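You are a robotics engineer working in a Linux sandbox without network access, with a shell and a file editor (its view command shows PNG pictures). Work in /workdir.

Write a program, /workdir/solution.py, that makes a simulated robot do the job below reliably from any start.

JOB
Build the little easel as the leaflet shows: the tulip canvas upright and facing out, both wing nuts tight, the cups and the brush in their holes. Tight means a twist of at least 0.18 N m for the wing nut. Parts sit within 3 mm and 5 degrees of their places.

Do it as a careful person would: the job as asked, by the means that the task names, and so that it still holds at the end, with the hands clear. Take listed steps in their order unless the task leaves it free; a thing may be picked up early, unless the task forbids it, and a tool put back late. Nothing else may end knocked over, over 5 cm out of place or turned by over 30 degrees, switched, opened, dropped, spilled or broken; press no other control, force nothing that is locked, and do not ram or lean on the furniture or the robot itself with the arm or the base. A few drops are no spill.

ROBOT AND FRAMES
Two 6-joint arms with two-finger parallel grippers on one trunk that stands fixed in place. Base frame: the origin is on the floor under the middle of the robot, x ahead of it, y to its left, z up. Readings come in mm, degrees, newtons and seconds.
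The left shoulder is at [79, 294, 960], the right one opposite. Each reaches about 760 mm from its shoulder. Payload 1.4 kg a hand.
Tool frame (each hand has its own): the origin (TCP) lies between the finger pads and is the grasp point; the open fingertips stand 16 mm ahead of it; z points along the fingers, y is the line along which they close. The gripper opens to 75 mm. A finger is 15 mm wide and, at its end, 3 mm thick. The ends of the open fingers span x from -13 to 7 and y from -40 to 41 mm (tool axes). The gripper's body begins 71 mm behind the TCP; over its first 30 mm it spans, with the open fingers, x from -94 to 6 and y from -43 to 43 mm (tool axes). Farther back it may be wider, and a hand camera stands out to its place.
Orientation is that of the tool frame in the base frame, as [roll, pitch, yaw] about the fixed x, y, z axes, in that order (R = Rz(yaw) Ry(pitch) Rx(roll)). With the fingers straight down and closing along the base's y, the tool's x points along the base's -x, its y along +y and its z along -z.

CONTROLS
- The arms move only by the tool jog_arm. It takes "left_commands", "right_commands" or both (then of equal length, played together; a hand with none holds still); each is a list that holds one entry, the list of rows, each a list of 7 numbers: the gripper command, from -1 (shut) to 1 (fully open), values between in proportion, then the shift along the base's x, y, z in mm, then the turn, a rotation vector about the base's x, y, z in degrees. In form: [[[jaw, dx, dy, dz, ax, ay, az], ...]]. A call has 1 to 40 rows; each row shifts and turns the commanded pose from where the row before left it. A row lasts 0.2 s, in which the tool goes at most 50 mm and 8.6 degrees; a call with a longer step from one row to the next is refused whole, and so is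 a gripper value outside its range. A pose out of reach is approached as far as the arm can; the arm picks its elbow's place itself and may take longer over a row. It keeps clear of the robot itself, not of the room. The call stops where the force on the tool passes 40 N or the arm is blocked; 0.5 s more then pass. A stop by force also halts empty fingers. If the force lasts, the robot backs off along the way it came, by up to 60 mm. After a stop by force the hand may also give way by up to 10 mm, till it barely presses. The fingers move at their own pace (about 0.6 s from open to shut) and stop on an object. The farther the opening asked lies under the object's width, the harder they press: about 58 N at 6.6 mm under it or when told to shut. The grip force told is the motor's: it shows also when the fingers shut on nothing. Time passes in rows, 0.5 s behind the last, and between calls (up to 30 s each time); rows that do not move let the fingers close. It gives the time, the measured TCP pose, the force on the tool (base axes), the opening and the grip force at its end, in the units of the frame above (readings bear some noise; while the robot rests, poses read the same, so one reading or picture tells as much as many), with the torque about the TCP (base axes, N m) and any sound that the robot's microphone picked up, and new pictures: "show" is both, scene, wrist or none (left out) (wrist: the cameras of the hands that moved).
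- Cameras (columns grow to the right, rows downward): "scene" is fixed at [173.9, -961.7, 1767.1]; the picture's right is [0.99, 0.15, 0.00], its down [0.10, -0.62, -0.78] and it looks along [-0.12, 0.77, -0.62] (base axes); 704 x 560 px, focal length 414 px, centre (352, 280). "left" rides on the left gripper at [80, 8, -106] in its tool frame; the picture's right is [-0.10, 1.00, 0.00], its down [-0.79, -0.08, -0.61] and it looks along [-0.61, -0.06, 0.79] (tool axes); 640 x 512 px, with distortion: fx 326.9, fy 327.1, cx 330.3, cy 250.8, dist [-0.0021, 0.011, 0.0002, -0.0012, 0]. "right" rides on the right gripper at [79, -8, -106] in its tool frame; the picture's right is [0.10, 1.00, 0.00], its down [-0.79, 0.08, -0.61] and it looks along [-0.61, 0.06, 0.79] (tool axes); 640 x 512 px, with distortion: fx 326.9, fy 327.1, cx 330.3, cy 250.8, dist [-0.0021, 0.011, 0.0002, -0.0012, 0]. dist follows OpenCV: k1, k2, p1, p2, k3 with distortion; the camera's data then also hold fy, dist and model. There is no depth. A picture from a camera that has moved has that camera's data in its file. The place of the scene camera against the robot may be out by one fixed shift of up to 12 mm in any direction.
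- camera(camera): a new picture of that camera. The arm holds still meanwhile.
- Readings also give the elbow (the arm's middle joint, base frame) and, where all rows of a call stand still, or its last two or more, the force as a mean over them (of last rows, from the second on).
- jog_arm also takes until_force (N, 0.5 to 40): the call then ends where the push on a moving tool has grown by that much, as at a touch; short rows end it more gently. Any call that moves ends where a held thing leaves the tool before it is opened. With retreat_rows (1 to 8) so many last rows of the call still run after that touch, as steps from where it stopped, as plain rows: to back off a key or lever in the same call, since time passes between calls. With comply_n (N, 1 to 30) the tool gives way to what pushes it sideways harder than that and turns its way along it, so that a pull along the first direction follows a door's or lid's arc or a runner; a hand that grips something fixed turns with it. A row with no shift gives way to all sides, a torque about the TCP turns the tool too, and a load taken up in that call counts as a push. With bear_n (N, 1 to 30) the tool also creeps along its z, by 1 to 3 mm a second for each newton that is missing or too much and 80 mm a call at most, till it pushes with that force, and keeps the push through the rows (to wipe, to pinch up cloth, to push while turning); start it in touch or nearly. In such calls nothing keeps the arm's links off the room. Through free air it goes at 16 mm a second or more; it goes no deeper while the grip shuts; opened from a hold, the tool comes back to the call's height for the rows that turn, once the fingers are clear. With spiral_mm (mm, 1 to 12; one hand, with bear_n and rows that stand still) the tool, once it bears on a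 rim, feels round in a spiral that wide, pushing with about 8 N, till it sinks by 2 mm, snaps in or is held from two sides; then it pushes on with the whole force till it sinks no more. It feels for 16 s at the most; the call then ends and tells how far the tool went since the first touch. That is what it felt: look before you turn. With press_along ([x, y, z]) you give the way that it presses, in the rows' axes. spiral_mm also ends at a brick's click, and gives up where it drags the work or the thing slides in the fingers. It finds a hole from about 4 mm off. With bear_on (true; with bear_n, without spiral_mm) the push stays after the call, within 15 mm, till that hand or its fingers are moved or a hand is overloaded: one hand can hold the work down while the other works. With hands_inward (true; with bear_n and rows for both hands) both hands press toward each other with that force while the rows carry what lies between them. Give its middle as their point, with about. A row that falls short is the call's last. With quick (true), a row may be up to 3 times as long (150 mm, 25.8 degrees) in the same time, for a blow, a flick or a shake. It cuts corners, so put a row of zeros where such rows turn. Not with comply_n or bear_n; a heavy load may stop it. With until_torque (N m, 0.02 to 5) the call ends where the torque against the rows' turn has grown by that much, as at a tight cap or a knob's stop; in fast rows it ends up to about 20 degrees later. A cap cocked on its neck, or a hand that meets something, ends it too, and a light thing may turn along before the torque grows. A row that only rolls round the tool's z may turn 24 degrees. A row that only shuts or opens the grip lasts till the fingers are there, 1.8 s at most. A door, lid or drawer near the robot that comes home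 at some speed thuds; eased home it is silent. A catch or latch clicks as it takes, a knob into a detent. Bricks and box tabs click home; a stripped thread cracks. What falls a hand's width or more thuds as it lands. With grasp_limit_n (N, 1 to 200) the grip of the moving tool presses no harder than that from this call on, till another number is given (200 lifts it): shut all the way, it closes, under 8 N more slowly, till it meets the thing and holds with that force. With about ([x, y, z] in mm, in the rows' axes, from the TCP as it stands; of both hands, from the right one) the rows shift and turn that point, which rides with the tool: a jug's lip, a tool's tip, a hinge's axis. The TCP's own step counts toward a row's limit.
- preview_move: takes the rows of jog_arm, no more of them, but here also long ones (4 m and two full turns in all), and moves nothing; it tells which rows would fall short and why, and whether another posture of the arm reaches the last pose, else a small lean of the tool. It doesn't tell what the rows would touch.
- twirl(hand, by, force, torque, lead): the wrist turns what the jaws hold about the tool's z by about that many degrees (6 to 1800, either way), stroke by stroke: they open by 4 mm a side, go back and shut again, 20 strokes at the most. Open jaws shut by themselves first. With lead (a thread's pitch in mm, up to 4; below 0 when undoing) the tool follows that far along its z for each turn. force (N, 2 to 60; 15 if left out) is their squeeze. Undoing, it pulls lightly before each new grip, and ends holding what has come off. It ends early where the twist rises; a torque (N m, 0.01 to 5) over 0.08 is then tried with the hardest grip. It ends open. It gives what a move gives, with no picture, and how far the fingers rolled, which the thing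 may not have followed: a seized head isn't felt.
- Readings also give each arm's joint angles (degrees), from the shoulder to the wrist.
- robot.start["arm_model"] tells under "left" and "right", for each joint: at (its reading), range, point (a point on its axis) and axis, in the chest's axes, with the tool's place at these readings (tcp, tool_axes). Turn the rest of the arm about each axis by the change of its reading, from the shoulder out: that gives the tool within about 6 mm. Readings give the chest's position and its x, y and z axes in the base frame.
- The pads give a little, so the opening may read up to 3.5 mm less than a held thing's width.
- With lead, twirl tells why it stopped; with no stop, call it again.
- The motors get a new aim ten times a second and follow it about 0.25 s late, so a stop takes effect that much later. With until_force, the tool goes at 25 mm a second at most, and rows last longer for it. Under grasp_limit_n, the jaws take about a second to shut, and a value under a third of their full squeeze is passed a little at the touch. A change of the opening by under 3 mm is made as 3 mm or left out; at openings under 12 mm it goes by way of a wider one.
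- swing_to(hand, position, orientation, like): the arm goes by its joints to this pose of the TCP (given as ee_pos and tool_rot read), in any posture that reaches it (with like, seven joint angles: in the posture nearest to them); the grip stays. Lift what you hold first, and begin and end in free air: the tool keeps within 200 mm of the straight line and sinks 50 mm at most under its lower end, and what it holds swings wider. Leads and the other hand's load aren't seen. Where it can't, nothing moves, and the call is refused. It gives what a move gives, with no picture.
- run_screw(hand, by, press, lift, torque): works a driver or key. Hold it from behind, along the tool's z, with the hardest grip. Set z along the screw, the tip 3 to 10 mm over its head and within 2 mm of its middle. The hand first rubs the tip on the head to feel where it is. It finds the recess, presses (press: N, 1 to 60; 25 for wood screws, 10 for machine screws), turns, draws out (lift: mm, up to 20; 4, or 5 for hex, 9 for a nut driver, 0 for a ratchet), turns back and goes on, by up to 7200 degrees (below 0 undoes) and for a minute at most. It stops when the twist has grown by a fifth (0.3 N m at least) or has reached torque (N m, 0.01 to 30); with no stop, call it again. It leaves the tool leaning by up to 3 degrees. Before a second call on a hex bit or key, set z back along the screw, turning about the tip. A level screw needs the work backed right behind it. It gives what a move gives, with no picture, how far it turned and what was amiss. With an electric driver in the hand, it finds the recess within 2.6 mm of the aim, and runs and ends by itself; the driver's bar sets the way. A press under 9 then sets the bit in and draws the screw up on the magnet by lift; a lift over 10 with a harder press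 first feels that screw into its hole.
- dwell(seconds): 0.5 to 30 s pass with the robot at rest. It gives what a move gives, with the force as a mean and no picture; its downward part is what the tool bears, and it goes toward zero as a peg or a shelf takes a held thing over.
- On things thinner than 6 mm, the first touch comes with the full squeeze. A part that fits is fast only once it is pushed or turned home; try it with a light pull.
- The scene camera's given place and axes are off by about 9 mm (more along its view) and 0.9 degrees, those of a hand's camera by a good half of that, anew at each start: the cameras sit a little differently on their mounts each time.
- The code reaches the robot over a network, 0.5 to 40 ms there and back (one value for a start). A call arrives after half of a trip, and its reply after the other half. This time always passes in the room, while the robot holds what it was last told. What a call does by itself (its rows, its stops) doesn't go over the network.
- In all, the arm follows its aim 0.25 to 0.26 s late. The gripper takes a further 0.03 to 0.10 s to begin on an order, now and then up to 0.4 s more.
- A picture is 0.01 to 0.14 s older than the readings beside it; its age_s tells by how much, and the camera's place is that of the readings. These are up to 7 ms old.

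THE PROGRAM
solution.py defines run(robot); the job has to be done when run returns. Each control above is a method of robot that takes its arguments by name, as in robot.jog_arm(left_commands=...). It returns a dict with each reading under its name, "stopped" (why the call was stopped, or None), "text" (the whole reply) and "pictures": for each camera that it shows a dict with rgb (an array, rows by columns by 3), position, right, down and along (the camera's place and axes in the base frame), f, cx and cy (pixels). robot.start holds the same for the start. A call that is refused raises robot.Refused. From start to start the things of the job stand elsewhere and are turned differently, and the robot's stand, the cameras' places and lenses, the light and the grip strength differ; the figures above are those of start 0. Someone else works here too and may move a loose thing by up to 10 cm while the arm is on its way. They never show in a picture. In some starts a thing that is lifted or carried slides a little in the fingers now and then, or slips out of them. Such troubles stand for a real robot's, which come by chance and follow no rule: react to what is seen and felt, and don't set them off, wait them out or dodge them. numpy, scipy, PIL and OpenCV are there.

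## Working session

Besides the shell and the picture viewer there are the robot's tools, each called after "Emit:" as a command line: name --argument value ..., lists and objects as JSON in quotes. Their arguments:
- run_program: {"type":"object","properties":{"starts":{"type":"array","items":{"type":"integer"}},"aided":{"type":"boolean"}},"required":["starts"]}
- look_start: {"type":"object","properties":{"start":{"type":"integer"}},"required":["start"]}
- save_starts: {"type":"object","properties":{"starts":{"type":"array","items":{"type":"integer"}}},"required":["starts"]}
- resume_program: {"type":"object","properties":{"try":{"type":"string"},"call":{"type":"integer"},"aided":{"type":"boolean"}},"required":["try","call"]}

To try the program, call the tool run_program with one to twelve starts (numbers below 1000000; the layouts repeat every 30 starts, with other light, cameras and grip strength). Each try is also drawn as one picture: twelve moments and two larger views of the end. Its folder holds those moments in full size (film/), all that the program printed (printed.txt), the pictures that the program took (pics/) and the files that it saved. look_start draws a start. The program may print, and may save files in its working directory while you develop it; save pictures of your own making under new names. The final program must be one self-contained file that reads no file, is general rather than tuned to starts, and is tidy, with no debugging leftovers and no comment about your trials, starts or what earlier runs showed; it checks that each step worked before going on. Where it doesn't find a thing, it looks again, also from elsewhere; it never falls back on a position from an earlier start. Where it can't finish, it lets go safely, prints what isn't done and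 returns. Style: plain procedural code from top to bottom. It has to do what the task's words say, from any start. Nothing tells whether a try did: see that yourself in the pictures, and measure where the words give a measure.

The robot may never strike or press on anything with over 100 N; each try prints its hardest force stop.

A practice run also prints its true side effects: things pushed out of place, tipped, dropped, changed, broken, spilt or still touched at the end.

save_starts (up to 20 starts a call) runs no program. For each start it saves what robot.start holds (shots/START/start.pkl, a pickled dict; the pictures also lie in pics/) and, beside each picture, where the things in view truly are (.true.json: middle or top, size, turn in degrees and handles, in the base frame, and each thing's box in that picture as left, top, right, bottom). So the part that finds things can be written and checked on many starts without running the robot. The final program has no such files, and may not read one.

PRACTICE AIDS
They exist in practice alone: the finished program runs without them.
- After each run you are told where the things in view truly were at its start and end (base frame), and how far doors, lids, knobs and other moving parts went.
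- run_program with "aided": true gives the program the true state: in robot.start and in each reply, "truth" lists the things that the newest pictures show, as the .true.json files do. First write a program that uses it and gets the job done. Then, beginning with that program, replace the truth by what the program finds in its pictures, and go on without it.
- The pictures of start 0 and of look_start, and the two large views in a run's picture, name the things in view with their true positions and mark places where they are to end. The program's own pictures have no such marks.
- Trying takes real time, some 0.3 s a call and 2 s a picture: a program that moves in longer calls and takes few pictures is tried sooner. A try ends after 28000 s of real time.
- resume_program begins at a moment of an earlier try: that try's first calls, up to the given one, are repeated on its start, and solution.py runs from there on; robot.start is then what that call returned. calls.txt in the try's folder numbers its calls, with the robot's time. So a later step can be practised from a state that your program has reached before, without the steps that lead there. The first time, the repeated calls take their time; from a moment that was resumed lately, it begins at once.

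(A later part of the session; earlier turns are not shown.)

```bash
cd /workdir; cut -d' ' -f2- runs/015_start75/log.txt
```

```text
mount left [-7.93 -1.6  10.24  0.24 -0.29  0.15] 0.95
1.0 175
0 seen [ 0.01  0.01 -0.  ] read [0. 0. 0.] cam [0. 0. 0.] joints [-0.44  0.18 -0.09] cmd [-0.  0. -0.]
0 seen [-0.01  0.01  0.  ] read [0. 0. 0.] cam [0.  0.1 0.1] joints [-0.44  0.18 -0.09] cmd [-0.  0. -0.]
tiny seen [ 0.27 -0.02 -0.01] read [0.2 0.1 0.1] cam [0.2 0.1 0. ] joints [-0.05  0.09 -0.09] cmd [ 0.01 -0.01  0.03]
tiny seen [ 0.29  0.02 -0.03] read [0.2 0.1 0.1] cam [0.2 0.1 0. ] joints [-0.05  0.09 -0.09] cmd [ 0.01 -0.03  0.02]
tiny seen [ 0.68 -0.18 -0.65] read [ 0.7 -0.  -0.8] cam [ 0.7  0.2 -0.8] joints [ 0.09  0.02 -1.03] cmd [ 0.07  0.05 -0.04]
tiny seen [ 1.36  1.13 -0.66] read [ 1.09  1.29 -0.5 ] cam [ 1.1  1.4 -0.8] joints [ 0.89  1.29 -0.35] cmd [-0.06 -0.03  0.  ]
tiny seen [ 1.36  1.47 -2.37] read [ 1.29  1.69 -1.9 ] cam [ 1.5  1.6 -2. ] joints [ 1.17  2.02 -1.7 ] cmd [-0.12 -0.01 -0.06]
tiny seen [ 1.37  1.49 -2.35] read [ 1.1   1.29 -2.09] cam [ 1.3  1.2 -2.1] joints [ 1.22  1.22 -1.97] cmd [-0.04 -0.03 -0.02]
tiny seen [ 1.74  1.32 -2.67] read [ 1.39  1.19 -2.5 ] cam [ 1.4  1.2 -2.6] joints [ 1.06  1.29 -2.38] cmd [ 0.02  0.05 -0.01]
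tiny seen [ 1.67  1.35 -3.16] read [ 1.29  1.19 -2.99] cam [ 1.5  1.1 -2.9] joints [ 1.4   1.14 -2.65] cmd [ 0.07 -0.03  0.02]
down seen [ 2.19  1.13 -2.35] read [ 1.69  0.69 -2.  ] cam [ 1.8  0.8 -2.2] joints [ 2.1   0.83 -1.83] cmd [0. 0. 0.]
down seen [ 3.54  0.38 -0.58] read [ 3.29  0.49 -0.43] cam [ 3.5  0.4 -1.1] joints [ 3.06  0.33 -0.48] cmd [0. 0. 0.]
down seen [ 3.89  0.22 -1.45] read [ 3.59  0.29 -1.72] cam [ 4.   0.1 -1.8] joints [ 3.54  0.04 -1.7 ] cmd [0. 0. 0.]
down seen [ 2.64  1.63 -3.38] read [ 1.89  1.09 -3.  ] cam [ 2.5  1.1 -3.1] joints [ 2.24  0.77 -2.78] cmd [0. 0. 0.]
down seen [ 3.46  1.57 -1.05] read [ 3.09  1.88 -0.81] cam [ 3.3  1.7 -0.8] joints [ 3.11  2.02 -0.88] cmd [0. 0. 0.]
dith seen [ 3.23  2.11 -4.98] read [ 2.69  1.98 -4.59] cam [ 3.2  1.7 -4.5] joints [ 2.59  1.79 -4.41] cmd [-0.  0. -0.]
dith seen [ 4.14  3.06 -4.29] read [ 3.19  2.28 -4.  ] cam [ 3.9  1.7 -3.8] joints [ 3.02  1.92 -3.61] cmd [-0.  0. -0.]
dith seen [ 3.35  2.04 -4.84] read [ 2.59  1.59 -4.4 ] cam [ 3.2  1.4 -4.2] joints [ 2.54  1.81 -4.69] cmd [-0.  0. -0.]
dith seen [ 3.55  2.37 -5.3 ] read [ 2.58  1.89 -4.6 ] cam [ 3.2  1.4 -5. ] joints [ 2.27  1.93 -5.23] cmd [-0.  0. -0.]
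dith seen [ 3.51  2.27 -4.77] read [ 2.99  2.08 -4.5 ] cam [ 3.4  1.8 -4.5] joints [ 3.32  2.24 -4.15] cmd [-0.  0. -0.]
dith seen [ 3.36  1.67 -5.69] read [ 2.57  1.1  -5.2 ] cam [ 2.5  0.4 -5.8] joints [ 2.32  1.08 -5.39] cmd [-0.  0. -0.]
dith seen [ 2.82  2.1  -5.22] read [ 2.28  1.79 -4.89] cam [ 2.3  1.4 -5. ] joints [ 2.37  1.88 -4.68] cmd [-0.  0. -0.]
dith seen [ 3.88  1.27 -4.37] read [ 3.18  1.39 -4.01] cam [ 3.3  0.8 -4.3] joints [ 3.15  1.71 -4.16] cmd [-0.  0. -0.]
dith seen [ 3.33  1.67 -5.04] read [ 2.49  0.79 -4.7 ] cam [ 2.8  0.7 -4.7] joints [ 2.52  0.89 -4.82] cmd [-0.  0. -0.]
dith seen [ 3.31  1.77 -6.24] read [ 2.48  1.09 -5.99] cam [ 2.8  0.5 -5.9] joints [ 2.27  1.32 -5.91] cmd [-0.  0. -0.]
dith seen [ 3.03  1.13 -4.91] read [ 2.49  1.39 -4.5 ] cam [ 3.2  0.7 -4.4] joints [ 2.92  1.35 -4.44] cmd [-0.  0. -0.]
dith seen [ 3.56  0.94 -4.7 ] read [ 2.79  0.5  -4.6 ] cam [ 3.1  0.1 -4.4] joints [ 3.17  0.46 -4.03] cmd [-0.  0. -0.]
```

```bash
cd /workdir; ls; wc -l src/*.py; cat build.sh
```

```text
build.sh
dev.py
jc.py
pics
runs
sf.py
shots
solution.py
src
src_old
start0
tmp
tools_m.py
  195 src/ctl.py
   28 src/dev0.py
   29 src/dev1.py
   38 src/dev2.py
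   34 src/devlog.py
  183 src/kin.py
   61 src/models.py
   46 src/parts.py
  108 src/plan.py
   20 src/t1.py
   59 src/t2.py
   24 src/t3.py
   16 src/t4.py
   17 src/t5.py
   21 src/t6.py
  265 src/vis.py
  459 src/work.py
 1603 total
#!/bin/bash
cd /workdir/src; cat kin.py vis.py models.py parts.py devlog.py ctl.py plan.py work.py "$@" > ../solution.py
```

```bash
cd /workdir; cat src/kin.py src/vis.py
```

```text
import functools
import itertools

import cv2
import numpy as np
from scipy.spatial import ConvexHull
from scipy.spatial.transform import Rotation

GAMMA = 2.2
TABLE = 740.0
UP = np.array([0.0, 0.0, 1.0])
DOWN = np.diag([-1.0, 1.0, -1.0])
SIDE = {'left': 1.0, 'right': -1.0}
OTHER = {'left': 'right', 'right': 'left'}
Q_LOW = np.array([-148.0, -88.0, 2.0, -88.0, 2.0, -118.0])
Q_HIGH = np.array([173.0, 118.0, 175.0, 88.0, 178.0, 118.0])
STIFFNESS = np.array([1.4, 1.4, 1.4, 0.175, 0.175, 0.175])
WRIST = np.array([-44.0, 0.0, -166.3])
S = {}


# ---------------------------------------------------------------- rigid motions (mm, degrees; all take stacks)

def unit(v):
    v = np.asarray(v, float)
    return v / (np.linalg.norm(v, axis=-1, keepdims=True) + 1e-12)


def norm(v):
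    return np.linalg.norm(v, axis=-1)


def rot(v):
    return Rotation.from_rotvec(np.array(v, float), degrees=True).as_matrix()


def rotvec(R):
    return Rotation.from_matrix(np.array(R)).as_rotvec(degrees=True)


def about(axis, angle):
    a = np.radians(angle)
    i, j = (axis + 1) % 3, (axis + 2) % 3
    T = np.zeros(np.shape(a) + (4, 4))
    T[..., axis, axis] = T[..., 3, 3] = 1
    T[..., i, i] = T[..., j, j] = np.cos(a)
    T[..., j, i] = np.sin(a)
    T[..., i, j] = -np.sin(a)
    return T


rx, ry, rz = (functools.partial(about, axis) for axis in range(3))


def frame(p=(0, 0, 0), R=np.eye(3)):
    T = np.zeros(np.broadcast_shapes(np.shape(p)[:-1], np.shape(R)[:-2]) + (4, 4))
    T[..., :3, :3], T[..., :3, 3], T[..., 3, 3] = R, p, 1
    return T


def shift(x=0.0, y=0.0, z=0.0):
    return frame(np.stack(np.broadcast_arrays(x, y, z), -1))


def inv(T):
    R = np.swapaxes(T[..., :3, :3], -1, -2)
    return frame(-(R @ T[..., :3, 3:])[..., 0], R)


def apply(T, P):
    P = np.asarray(P, float)
    return P @ np.swapaxes(T[..., :3, :3], -1, -2) + (T[..., :3, 3] if P.ndim == 1 or T.ndim == 2 else T[..., None, :3, 3])


def twist(x):
    return frame(x[..., :3], rot(x[..., 3:]))


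def untwist(T):
    return np.concatenate([T[..., :3, 3], rotvec(T[..., :3, :3])], -1)


def adjoint(T):
    """Turns a small shift and turn in the frame T into one in the frame that T is given in."""
    R = T[:3, :3]
    return np.block([[R, np.radians(np.cross(T[:3, 3], R.T).T)], [np.zeros((3, 3)), R]])


def gap(A, B):
    """The shift and the turn, both in the outer frame's axes, that take A to B."""
    return np.concatenate([B[..., :3, 3] - A[..., :3, 3], rotvec(B[..., :3, :3] @ np.swapaxes(A[..., :3, :3], -1, -2))], -1)


def between(A, B, count):
    d = gap(A, B) * np.arange(1, count + 1)[:, None] / count
    return frame(A[:3, 3] + d[:, :3], rot(d[:, 3:]) @ A[:3, :3])


def yaw_of(T):
    return np.degrees(np.arctan2(T[..., 1, 0], T[..., 0, 0]))


def wrap(angle, period=360.0):
    return (angle + period / 2) % period - period / 2


# ---------------------------------------------------------------- the arms

def chain(hand, q):
    """The frames of the six joints and of the tool."""
    s = SIDE[hand]
    links = [shift(60, 300 * s, 960) @ rz(-s * q[..., 0])]
    for step in (shift(20) @ ry(q[..., 1]), shift(z=264) @ ry(q[..., 2] - 90), shift(245, 0, 60) @ ry(q[..., 3] - 90),
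                 shift(z=-74) @ rx(s * (q[..., 4] - 90)), rz(s * q[..., 5]), frame([-44, 0, -166.3], DOWN)):
        links.append(links[-1] @ step)
    return links


def forward(hand, q):
    return chain(hand, q)[-1]


def joints(hand, T):
    """The joint angles for a tool pose, and how far (degrees) they stay inside their limits."""
    s = SIDE[hand]
    w = apply(T, WRIST) - [60, 300 * s, 960]
    head = np.degrees(np.arctan2(w[..., 1], w[..., 0]))
    M = (rz(-head) @ T)[..., :3, :3] @ DOWN
    pitch = np.arctan2(M[..., 0, 2], M[..., 2, 2])
    side = np.degrees(np.arcsin(np.clip(-M[..., 1, 2], -1, 1)))
    roll = np.degrees(np.arctan2(M[..., 1, 0], M[..., 1, 1]))
    r = np.hypot(w[..., 0], w[..., 1]) - 20 + 74 * np.sin(pitch)
    z = w[..., 2] + 74 * np.cos(pitch)
    d, fore = np.hypot(r, z), np.hypot(245, 60)
    bend = np.arccos(np.clip((d * d - 264 ** 2 - fore ** 2) / (2 * 264 * fore), -1, 1))
    q2 = np.degrees(np.arctan2(r, z) - np.arctan2(fore * np.sin(bend), 264 + fore * np.cos(bend)))
    q3 = np.degrees(bend + np.arctan2(60, 245))
    q = np.stack([-s * head, q2, q3, np.degrees(pitch) + 180 - q2 - q3, 90 + s * side, s * roll], -1)
    return q, (512 - d) * 0.5


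def joint_axes(hand, links):
    s = SIDE[hand]
    picks = ((2, -s), (1, 1), (1, 1), (1, 1), (0, s), (2, s))
    return np.stack([sign * link[..., :3, k] for link, (k, sign) in zip(links, picks)], -2)


def weight_torques(hand, q):
    """The torques (N m) that the arm's own weight puts on its joints."""
    links = chain(hand, q)
    at = np.stack([link[..., :3, 3] for link in links[:6]], -2)
    masses = [((at[..., j, :] + at[..., j + 1, :]) / 2, kg, j) for j, kg in ((1, 1.4), (2, 1.0), (3, 0.45))]
    moment = 0
    for centre, kg, last in masses + [(apply(links[6], [-40, 0, -100]), 0.9, 5)]:
        moment = moment + np.cross(centre[..., None, :] - at, -0.00981 * kg * UP) * (np.arange(6) <= last)[:, None]
    return (joint_axes(hand, links) * moment).sum(-1)


# An arm's errors: 6 joint offsets, 6 joint compliances, the shoulder's shift and the camera's shift and turn.
ARM_USUAL = np.array([0] * 6 + [0, 0.02, 0.08, 0.45, 0.45, 0] + [0] * 9)
ARM_SPREAD = np.array([0.5, 0.8, 0.8, 2, 1.5, 3] + [1e-3, 0.02, 0.08, 0.2, 0.3, 1e-3] + [6, 3, 3] + [0.4, 0.4, 0.7, 0.2, 0.2, 0.15])


def true_joints(hand, q):
    errors = S['errors'][hand]
    return q + errors[:6] + errors[6:12] * weight_torques(hand, q + errors[:6])


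def true_pose(hand, q):
    """Where the tool truly is when the motors read q."""
    return frame(S['errors'][hand][12:15]) @ forward(hand, true_joints(hand, q))


def solve_arm(hand, T):
    """The motors' readings that truly put the tool at T, and their slack to the limits."""
    errors = S['errors'][hand]
    q, stretch = joints(hand, frame(-errors[12:15]) @ T)
    q = q - errors[:6] - errors[6:12] * weight_torques(hand, q)
    return q, np.minimum(np.minimum(q - Q_LOW, Q_HIGH - q).min(-1), stretch)


def camera_pose(hand, q):
    return true_pose(hand, q) @ S['mount'][hand] @ twist(S['errors'][hand][15:])


def solid(points):
    """A convex body: its corners and its bounding planes."""
    points = np.asarray(points, float)
    hull = ConvexHull(points)
    return {'corners': points[hull.vertices], 'planes': np.unique(hull.equations.round(4), axis=0)}


def outline(corners, closed=True):
    corners = np.asarray(corners, float)
    count = len(corners) if closed else len(corners) - 1
    return {'lines': [(corners[i], corners[(i + 1) % len(corners)]) for i in range(count)]}


def window(x0, x1, y0, y1, z):
    return outline([(x0, y0, z), (x1, y0, z), (x1, y1, z), (x0, y1, z)])


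def block(x0, x1, y0, y1, z0, z1):
    posts = [(np.array([x, y, z0], float), np.array([x, y, z1], float)) for x in (x0, x1) for y in (y0, y1)]
    return {'solids': [solid([p for post in posts for p in post])],
            'lines': window(x0, x1, y0, y1, z0)['lines'] + window(x0, x1, y0, y1, z1)['lines'] + posts}


def prism(corners, offset):
    """A flat convex outline pulled out by offset."""
    near, far = np.asarray(corners, float), np.asarray(corners, float) + offset
    return {'solids': [solid(np.vstack([near, far]))], 'lines': outline(near)['lines'] + outline(far)['lines']}


def circle(centre, axis, radius, count):
    u = unit(np.cross(axis, [0.6, 0.8, 0] if abs(axis[2]) > 0.5 else [0, 0, 1]))
    v = np.cross(unit(axis), u)
    a = np.arange(count)[:, None] * 2 * np.pi / count
    return np.asarray(centre, float) + radius * (np.cos(a) * u + np.sin(a) * v), np.cos(a) * v - np.sin(a) * u


def ring(centre, radius, axis=(0, 0, 1)):
    return {'rings': [(centre, axis, radius)]}


def rod(a, b, radius, ends=(0, 1)):
    a, b = np.asarray(a, float), np.asarray(b, float)
    axis = unit(b - a)
    return {'solids': [solid(np.vstack([circle(c, axis, radius, 14)[0] for c in (a, b)]))],
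            'rings': [((a, b)[i], axis, radius) for i in ends], 'rods': [(a, b, radius)]}


def shape(step, *pieces):
    """Joins pieces into a model and samples its edges every step mm."""
    model = {key: [x for piece in pieces for x in piece.get(key, [])] for key in ('solids', 'lines', 'rings', 'rods')}
    points, tangents, ids = [], [], []
    for a, b in model['lines']:
        length = np.linalg.norm(b - a)
        margin = min(1.5, 0.3 * length)
        t = np.linspace(margin, length - margin, int(np.clip(length / step, 4, 30)))[:, None]
        points.append(a + t * unit(b - a))
        tangents.append(unit(b - a) + 0 * t)
    for centre, axis, radius in model['rings']:
        p, t = circle(centre, axis, radius, int(np.clip(6.3 * radius / step, 16, 48)))
        points.append(p)
        tangents.append(t)
    model['ids'] = np.concatenate([np.full(len(p), i) for i, p in enumerate(points)])
    model.update(points=np.vstack(points), tangents=np.vstack(tangents), step=step)
    return model


def joined(*members):
    """One model made of (model, pose) pairs."""
    return {'points': np.vstack([apply(T, model['points']) for model, T in members]),
            'tangents': np.vstack([model['tangents'] @ T[:3, :3].T for model, T in members]),
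            'ids': np.concatenate([model['ids'] + 100 * k for k, (model, T) in enumerate(members)]), 'step': 2,
            'solids': [solid(apply(T, body['corners'])) for model, T in members for body in model['solids']],
            'rods': [(apply(T, a), apply(T, b), radius) for model, T in members for a, b, radius in model['rods']]}


def hidden(points, eye, solids, margin):
    """Which points a solid (grown by margin) hides from the eye; all in the solids' frame."""
    out = np.zeros(len(points), bool)
    for body in solids:
        n, d = body['planes'][:, :3], body['planes'][:, 3] - margin
        start = eye @ n.T + d
        rate = (points - eye) @ n.T
        rate[np.abs(rate) < 1e-9] = 1e-9
        t = -start / rate
        enter = np.where(rate < 0, t, 0).max(1)
        leave = np.where(rate > 0, t, 1).min(1)
        out |= np.maximum(enter, 0) < np.minimum(leave, 1)
    return out


def project(view, P):
    x, y = P[..., 0] / np.maximum(P[..., 2], 1), P[..., 1] / np.maximum(P[..., 2], 1)
    k1, k2, p1, p2, k3 = view['dist']
    r2 = np.minimum(x * x + y * y, 3)
    g = 1 + r2 * (k1 + r2 * (k2 + r2 * k3))
    return np.stack([view['cx'] + view['fx'] * (x * g + 2 * p1 * x * y + p2 * (r2 + 2 * x * x)),
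                     view['cy'] + view['fy'] * (y * g + 2 * p2 * x * y + p1 * (r2 + 2 * y * y))], -1)


def sample(image, uv):
    flat = uv.reshape(-1, 2).astype(np.float32)
    size = len(flat)
    flat = np.vstack([flat, np.zeros((-size % 1000, 2), np.float32)]).reshape(-1, 1000, 2)
    out = cv2.remap(image, flat, None, cv2.INTER_LINEAR, borderMode=cv2.BORDER_REPLICATE)
    return out.reshape(-1, *image.shape[2:])[:size].reshape(*uv.shape[:-1], *image.shape[2:])


def make_view(picture):
    rgb = np.asarray(picture['rgb'], np.float32)
    smooth = cv2.GaussianBlur(rgb, (0, 0), 0.7)
    light = (smooth / 255) ** GAMMA
    level = cv2.GaussianBlur(light.mean(2), (0, 0), 2.5)[..., None] + 0.16 ** GAMMA
    gx = cv2.Scharr(light, -1, 1, 0) / 32 / level / GAMMA
    gy = cv2.Scharr(light, -1, 0, 1) / 32 / level / GAMMA
    return {'rgb': smooth, 'gx': gx, 'gy': gy, 'fx': picture['f'], 'fy': picture.get('fy', picture['f']),
            'cx': picture['cx'], 'cy': picture['cy'], 'dist': picture.get('dist', np.zeros(5)),
            'blocked': np.zeros(rgb.shape[:2], np.uint8)}


def contour(view, model, C, others=()):
    """The model's visible edge points and tangents (model frame) for its pose C in the camera's frame."""
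    eye = inv(C)[:3, 3]
    points, tangents, ids = [model['points']], [model['tangents']], [model['ids']]
    for k, (a, b, radius) in enumerate(model['rods']):
        axis, length = unit(b - a), np.linalg.norm(b - a)
        away = (eye - a) - axis * ((eye - a) @ axis)
        c = min(radius / (np.linalg.norm(away) + 1e-9), 1)
        t = np.linspace(1, length - 1, int(np.clip(length / model['step'], 5, 30)))[:, None]
        for sign in (-1, 1):
            points.append(a + t * axis + radius * (c * unit(away) + sign * np.sqrt(1 - c * c) * np.cross(axis, unit(away))))
            tangents.append(axis + 0 * t)
            ids.append(np.full(len(t), 1000 + 2 * k + (sign > 0)))
    points, tangents, ids = np.vstack(points), np.vstack(tangents), np.concatenate(ids)
    P = apply(C, points)
    uv = project(view, P)
    height, width = view['blocked'].shape
    keep = (P[:, 2] > 20) & (uv > 4).all(1) & (uv < [width - 5, height - 5]).all(1)
    keep &= np.linalg.norm(np.cross(tangents, unit(points - eye)), axis=1) > 0.2
    keep[keep] = ~hidden(points[keep], eye, model['solids'], -0.15)
    for other, D in others:
        back = inv(D)
        keep[keep] = ~hidden(apply(back, P[keep]), back[:3, 3], other['solids'], other.get('margin', -0.15))
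    keep[keep] = view['blocked'][uv[keep, 1].astype(int), uv[keep, 0].astype(int)] == 0
    return points[keep], tangents[keep], ids[keep]


def image_edges(view, C, points, tangents):
    uv = project(view, apply(C, points))
    along = unit(project(view, apply(C, points + 0.2 * tangents)) - uv)
    return uv, np.stack([-along[:, 1], along[:, 0]], 1)


def strength(view, uv, normal):
    gx, gy = sample(view['gx'], uv), sample(view['gy'], uv)
    nx, ny = normal[..., :1], normal[..., 1:]
    across = np.sqrt(((gx * nx + gy * ny) ** 2).mean(-1))
    along = np.sqrt(((gy * nx - gx * ny) ** 2).mean(-1))
    return across, along


def find_edges(view, uv, normal, reach):
    """For each point the offsets (px) and weights of the picture's edges along its normal."""
    s = np.arange(-reach - 1, reach + 1.01, 1.0)
    across, along = strength(view, uv[:, None] + s[:, None] * normal[:, None], normal[:, None])
    a, b, c = across[:, :-2], across[:, 1:-1], across[:, 2:]
    peak = (b > a) & (b >= c) & (b > 1.5 * along[:, 1:-1])
    offsets = s[1:-1] + np.clip(0.5 * (a - c) / np.minimum(a - 2 * b + c, -1e-9), -0.5, 0.5)
    return offsets, peak * np.clip((b - 0.012) / 0.07, 0, 1)


def slope(view, C, points, normal):
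    """How the points' offsets along their normals change with a shift (mm) and turn (deg) in the model's frame."""
    P = apply(C, points)
    gx, gy = view['fx'] * normal[:, 0] / P[:, 2], view['fy'] * normal[:, 1] / P[:, 2]
    g = np.stack([gx, gy, -(gx * P[:, 0] + gy * P[:, 1]) / P[:, 2]], 1) @ C[:3, :3]
    return np.hstack([g, np.radians(np.cross(points, g))])


def best_shift(view, model, C, reach, others=()):
    """Moves the model across the picture by up to reach px to where its edges find most support."""
    points, tangents, _ = contour(view, model, C, others)
    if len(points) < 8:
        return C
    pick = slice(None, None, max(1, len(points) // 150))
    uv, normal = image_edges(view, C, points[pick], tangents[pick])
    s = np.arange(-reach, reach + 0.1, 1.5)
    shifts = np.stack(np.meshgrid(s, s), -1).reshape(-1, 2)
    across, along = strength(view, uv + shifts[:, None], normal)
    score = np.clip(across - along, 0, 0.1).mean(1) * (1 - 0.15 * (shifts ** 2).sum(1) / reach ** 2)
    du, dv = shifts[score.argmax()]
    middle = apply(C, points.mean(0))
    goal = middle + np.array([du / view['fx'], dv / view['fy'], 0]) * middle[2]
    axis = np.cross(unit(middle), unit(goal))
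    return frame(R=rot(np.degrees(axis))) @ C


def fit(view, model, C, spread, others=(), widths=(4, 2.5, 1.5, 1, 0.8), prior=None):
    """Fits the model's pose in the camera's frame to the picture's edges; spread is the prior's (mm, deg)."""
    prior = C if prior is None else prior
    hold = np.diag(1 / np.square(spread)) if np.ndim(spread) == 1 else spread
    result = {'C': C, 'support': 0.0, 'count': 0, 'info': np.zeros((6, 6))}
    for width in widths:
        points, tangents, ids = contour(view, model, C, others)
        if len(points) < 8:
            return result
        uv, normal = image_edges(view, C, points, tangents)
        offsets, weights = find_edges(view, uv, normal, int(2.5 * width + 1))
        J = slope(view, C, points, normal)
        away = untwist(inv(prior) @ C)
        x = np.zeros(6)
        for _ in range(4):
            w = weights * np.exp(-0.5 * ((offsets - (J @ x)[:, None]) / width) ** 2)
            total = w.sum(1)
            goal = (w * offsets).sum(1) / (total + 1e-9)
            trust = total / (total + 0.3)
            info = (J * trust[:, None]).T @ J / 2.0
            x = np.linalg.solve(info + hold, J.T @ (trust * goal) / 2.0 - hold @ away)
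        C = C @ twist(x)
    near = (np.minimum(2 * weights, 1) * (np.abs(offsets - (J @ x)[:, None]) < 1.3)).max(1)
    return {'C': C, 'support': near.mean(), 'count': len(points), 'info': info,
            'ids': ids, 'miss': goal - J @ x, 'trust': trust, 'J': J, 'points': points}


def cover(view, model, C, grow=0, mask=None):
    """The picture's pixels that the model's bodies cover."""
    mask = np.zeros(view['blocked'].shape, np.uint8) if mask is None else mask
    own = np.zeros_like(mask)
    for body in model['solids']:
        P = apply(C, body['corners'])
        if P[:, 2].min() > 5:
            uv = np.clip(project(view, P), -2000, 2500)
            cv2.fillConvexPoly(own, cv2.convexHull(np.round(uv * 4).astype(np.int32)), 1, shift=2)
    if grow:
        kernel = cv2.getStructuringElement(cv2.MORPH_ELLIPSE, (2 * abs(grow) + 1,) * 2)
        own = cv2.dilate(own, kernel) if grow > 0 else cv2.erode(own, kernel)
    return mask | own


def fit_views(items, C, spread, widths=(3, 2, 1.5, 1, 0.8)):
    """Fits one pose to several (view, model) pairs."""
    prior, hold = C, np.diag(1 / np.square(spread))
    for width in widths:
        results = [fit(view, model, C, spread, widths=(width,)) for view, model in items]
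        info = sum(r['info'] for r in results)
        pull = sum((r['info'] + hold) @ untwist(inv(C) @ r['C']) for r in results)
        C = C @ twist(np.linalg.solve(info + hold, pull - hold @ untwist(inv(prior) @ C)))
    return C, np.mean([r['support'] for r in results])


def find_mount(hand, views):
    """Where the hand's camera truly sits, from the fingers' outline at several openings."""
    C = inv(mount(hand))
    across, deep = np.arange(-11, 11.1, 1.0), np.arange(-21, 21.1, 1.5)
    shifts = np.stack(np.meshgrid(across, across, deep), -1).reshape(-1, 3)
    items = [(view, finger_edges(hand, view['opening'])) for view in views]
    score = 0
    for view, model in items:
        points, tangents = model['points'][::4], model['tangents'][::4]
        normal = image_edges(view, C, points, tangents)[1]
        a, b = strength(view, project(view, apply(C, points) + shifts[:, None]), normal)
        score = score + np.clip(a - b, 0, 0.15).mean(1)
    C, support = fit_views(items, frame(shifts[score.argmax()]) @ C, [3, 3, 3, 0.5, 0.5, 0.5])
    return inv(C), support
```

```bash
cd /workdir; cat src/models.py src/parts.py src/devlog.py
```

```text
def mount(hand):
    """The hand camera's nominal pose in the tool frame."""
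    s = SIDE[hand]
    along, right = unit([-0.6096, -0.0598 * s, 0.7905]), unit([-0.0977 * s, 0.9952, 0])
    right = unit(right - along * (right @ along))
    return frame([80, 8 * s, -106], np.array([right, np.cross(along, right), along]).T)


def finger_edges(hand, opening):
    """The fingers' outline as the hand's own camera sees it."""
    both = [[(5.4, 3.14, 14), (5.4, 7.55, -11), (5.6, 22.75, -48)], [(5.5, 0.3, 15.3), (6, 2.7, 15.3)],
            [(1.5, 0, 15.3), (-5, 0, 16.15), (-13.7, 0, 7), (-19.9, 0.1, 0), (-30.1, 0.85, -11), (-39.9, 1.5, -22)]]
    one = [[(-39.9, 1.5, -22), (-51.4, 2.2, -35)], [(3.5, 24.93, -61.6), (-14.5, 24.8, -61.7)]]
    other = [[(3.55, 24.8, -54), (3.3, 24.95, -70)], [(5, -29, -62.85), (5, -8, -62.85)]]
    return shape(2.5, *[outline((np.array(line) + [0, opening / 2, 0]) * [1, s * SIDE[hand], 1], False)
                        for s, lines in ((-1, both + one), (1, both + other)) for line in lines])


@functools.lru_cache(200)
def gripper(opening):
    """The hand as convex bodies in the tool frame."""
    levels = [(16, -5, 3), (-11, -30, 7.6), (-35, -51.5, 17.5), (-48, -66, 23), (-62, -94, 25), (-76, -94, 25)]
    solids = []
    for s in (-1, 1):
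        for pair in zip(levels, levels[1:]):
            solids.append(solid([(x, s * (opening / 2 + y), z) for z, back, thick in pair for x in (back, 5.6) for y in (0, thick)]))
    solids += block(-94, 6, -44, 44, -100, -62.5)['solids'] + block(-90, -12, -32, 32, -200, -100)['solids']
    return {'solids': solids}


@functools.lru_cache(200)
def bulky(opening, hand):
    """The hand with its camera and wrist, as it hides things from the other camera."""
    y = 8 * SIDE[hand]
    extra = block(68, 108, y - 18, y + 18, -138, -92)['solids'] + block(-12, 70, y - 14, y + 14, -136, -108)['solids']
    return {'solids': gripper(opening)['solids'] + extra + block(-130, 0, -45, 45, -290, -135)['solids'], 'margin': 1.2}


POSTS = (-55.0, 55.0)
BASE = shape(4, block(-125, 125, -80, 80, -23, 0), *[window(x - 6.25, x + 6.25, 28.75, 41.25, 0) for x in POSTS],
             ring((-45, -50, 0), 17.5), ring((45, -50, 0), 17.5), ring((103, -48, 0), 5.55))
UPRIGHT = shape(2, block(-5.7, 5.7, -5.8, 5.8, -18, 0), block(-7.7, 7.7, -23.7, 23.7, 0.2, 7.6), block(-7.8, 7.8, -7.8, 7.8, 0.2, 159.9),
                rod((0, 0, 160), (0, 0, 183), 2.7, ()), ring((0, -7.85, 22), 3.7, (0, 1, 0)), ring((0, 7.85, 22), 3.7, (0, 1, 0)))
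PEG = shape(1.2, block(-6.8, 6.8, -21.9, 0, -6.8, 6.8), rod((0, 0, 0), (0, 20, 0), 2.8, (1,)))
LEDGE = shape(3, block(-94.9, 94.9, -12, 15.1, 0.3, 25.8), block(-94.9, 94.9, -35.6, -25.4, 0.3, 25.8),
              {'solids': block(-94.9, 94.9, -35, 15, 0.3, 13)['solids']}, window(-94.9, 94.9, -25.4, -12, 13),
              *[window(x - 8.55, x + 8.55, -8.55, 8.55, 25.8) for x in POSTS])
CLAMP = shape(3, block(-71.9, 71.9, -42.6, 13.5, 0.3, 11.8), *[window(x - 8.7, x + 8.7, -8.7, 8.7, 11.8) for x in POSTS])
CROSSBAR = shape(3, block(-71.9, 71.9, -10.9, 10.9, 0.5, 11.8), *[ring((x, 0, 11.8), 3.64) for x in POSTS])
WING = np.array([(7, 2), (13, 5), (15, 13), (14, 15.7), (11, 16.5), (8, 14), (7, 10)])
NUT = shape(1, rod((0, 0, 0), (0, 0, 9.5), 6.9), ring((0, 0, 9.5), 3.14),
            *[prism([(s * x, -1.75, z) for x, z in WING], (0, 3.5, 0)) for s in (-1, 1)])
WASHER = shape(1, rod((0, 0, 0), (0, 0, 2), 10), ring((0, 0, 2), 3.4))
CUP = shape(2, rod((0, 0, 0), (0, 0, 42), 16.5), ring((0, 0, 42), 14.5))
BRUSH = shape(2, rod((0, 0, 0), (0, 0, 82), 4.8), {'solids': rod((0, 0, 82), (0, 0, 130), 4.5)['solids']})
CANVAS = shape(3, block(-75, 75, -6, 6, 0, 90))
STAND = shape(3, block(-50, 50, -21, -7, 0, 18), block(-50, 50, 7, 21, 0, 18), {'solids': block(-72, 72, -12, 12, 0, 5)['solids']})
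RACK = shape(2, block(-22, 22, -20, 20, 0, 30), block(-22, 22, -120, -20, 0, 8), block(-18, 18, -60.3, -49.7, 8, 16),
             block(-18, 18, -105.3, -94.7, 8, 16), {'solids': block(-12, 12, -142, 42, 0, 6)['solids']})


def grips(spots, yaws, pitches, width, lying=np.eye(4), best=0):
    """Ways to hold a part: the tool's pose in the part's frame, the width held and a cost.

    A spot is (x, y, height of the lowest fingertip corner, cost); with a pitch over 0 the hand leans to its camera's side.
    """
    found = []
    for (x, y, z, cost), yaw, pitch in itertools.product(spots, yaws, pitches):
        p = np.radians(pitch)
        z = z + 6 * np.cos(p) + max(7 * np.sin(p), -3.5 * np.sin(p))
        pose = inv(lying) @ shift(x, y, z) @ rz(yaw) @ ry(-pitch) @ frame(R=DOWN) @ inv(PAD)
        found.append({'pose': pose, 'width': width, 'cost': cost + ((pitch - best) / 45) ** 2})
    return found


def spins(turn, step, about_point=(0, 0, 0)):
    return frame(about_point) @ turn(np.arange(0, 360, step)) @ inv(frame(about_point))


PAD = shift(-1.5, 0, 10)
PITCHES = (-32, -24, -16, -8, 0, 10, 20, 30, 38, 45, 51)
LYING = shift(z=7.8) @ ry(90)
ONLY = np.eye(4)[None]

# For each kind of part: its model, how it rests on the table, the turns that leave it the same, and the ways to hold it.
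KINDS = {
    'base': dict(model=BASE, rest=shift(z=26), same=ONLY,
                 grips=grips([(0, -50, -11, 0)], (90, -90), PITCHES[1:-1], 55, best=10)),
    'upright': dict(model=UPRIGHT, rest=LYING, same=spins(rz, 180),
                    grips=grips([(z, 0, 2.5, abs(z - 70) / 80) for z in (45, 70, 95)], (0, 180), PITCHES + (42, 48), 15.6, LYING)),
    'peg': dict(model=PEG, rest=shift(z=7), same=spins(ry, 90),
                grips=grips([(0, -13, -4.8, 0)], (90, -90), PITCHES + (48,), 13.8)),
    'ledge': dict(model=LEDGE, rest=shift(), same=ONLY,
                  grips=grips([(x, -10.3, 9, abs(x) / 60) for x in (-78, -72, -35, 0, 35, 72, 78)], (0, 180), PITCHES + (48,), 50.8)),
    'canvas': dict(model=CANVAS, rest=shift(z=5), same=ONLY,
                   grips=grips([(x, 0, 68, abs(x) / 40) for x in (-30, -20, -10, 0, 10, 20, 30)], (0, 180), PITCHES, 12)),
    'clamp': dict(model=CLAMP, rest=shift(), same=ONLY,
                  grips=grips([(x, -14.6, 2.5, abs(x) / 30) for x in (-25, -12, 0, 12, 25)], (0, 180), PITCHES, 56)),
    'crossbar': dict(model=CROSSBAR, rest=shift(), same=spins(rz, 180),
                     grips=grips([(x, 0, 2.5, abs(x) / 30) for x in (-25, -12, 0, 12, 25)], (0,), PITCHES, 22)),
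    'washer': dict(model=WASHER, rest=shift(), same=spins(rz, 10), grips=grips([(0, 0, -2.5, 0)], (0,), PITCHES[2:-2], 20, best=8)),
    'nut': dict(model=NUT, rest=shift(), same=spins(rz, 180), grips=grips([(0, 0, 2.5, 0)], (0,), PITCHES, 13.8, best=25)),
    'cup': dict(model=CUP, rest=shift(), same=spins(rz, 15), grips=grips([(0, 0, 25, 0)], (0,), PITCHES, 33, best=15)),
    'brush': dict(model=BRUSH, rest=shift(z=4), same=spins(rz, 15), grips=grips([(0, 0, 55, 0)], (0,), PITCHES, 9.6, best=30)),
}
import pickle, time, os
np.set_printoptions(precision=2,suppress=True,linewidth=220)
D={'n':0,'v':0,'log':None,'calls':[],'t0':time.process_time()}
def log(*a):
    if D['log'] is None: D['log']=open('log.txt','w')
    print(f"[{D['n']}]",*[round(float(x),2) if isinstance(x,(float,np.floating)) else x for x in a],file=D['log']); D['log'].flush()
def log_call(hand,part,options):
    D['n']+=1; r=S['now']
    with open('calls.pk','ab') as f: pickle.dump(dict(n=D['n'],hand=hand,aims=part[[0,-2,-1]],rows=len(part)-1,options=options,jaw=S['jaw'][hand],now={k:v for k,v in r.items() if k!='pictures'}),f)
    if r['stopped'] or 'reach' in r['text']: log('!!',hand,r['stopped'],[l for l in r['text'].split('\n') if 'reach' in l])
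def log_view(view,reply):
    D['n']+=1; view['n']=D['n']
    d={k:v for k,v in view.items() if k not in ('rgb','gx','gy','blocked')}; d['mount']=S['mount'][view['hand']]; d['truth']=D['truth']=reply.get('truth')
    with open('views.pk','ab') as f: pickle.dump(d,f)
def truth(name,hand=None):
    r=S['robot'].camera(camera=hand or 'scene'); D['n']+=1
    return [t for t in r.get('truth',[]) if t['name']==name]
def log_fit(view,name,model,result,others,delta):
    log('  fit',name,'n',result['count'],'sup',result['support'],delta)
    pts=contour(view,model,result['C'],others)[0]
    with open('fits.pk','ab') as f: pickle.dump(dict(n=view['n'],name=name,uv=project(view,apply(result['C'],pts)),C=result['C'],support=result['support']),f)
def checkpoint(**extra):
    with open('state_%d.pk'%D['n'],'wb') as f: pickle.dump(({k:v for k,v in S.items() if k not in('robot','now','views')},{k:v for k,v in S['now'].items() if k!='pictures'},extra),f)
def restore(robot,path):
    s,now,extra=pickle.load(open(path,'rb')); S.clear(); S.update(s); S['robot']=robot; S['now']=now; D['n']=int(path.split('_')[-1][:-3]); return extra
def log_truth(name=None):
    kinds={'base':'base','upright':'upright','peg':'peg','ledge':'canvas ledge','canvas':'tulip','clamp':'clamp','crossbar':'crossbar','washer':'washer','nut':'nut','cup':'cup','brush':'brush'}
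    tr=D.get('truth') or []; b=[t for t in tr if t['name']=='easel base']
    if b: D['base']=shift(*b[0]['centre'])@shift(z=13)@rz(b[0]['yaw'])
    if 'base' not in D: return
    for t in tr:
        if name is None or kinds[name.split()[0]] in t['name']:
            p=apply(inv(D['base']),t['centre'])
            if abs(p[0])<130 and abs(p[1])<85: log('  TRUTH',t['name'],p,'yaw',wrap(t['yaw']-yaw_of(D['base'])),'tilt',t['tilt'],t['foot_top_z'])
```

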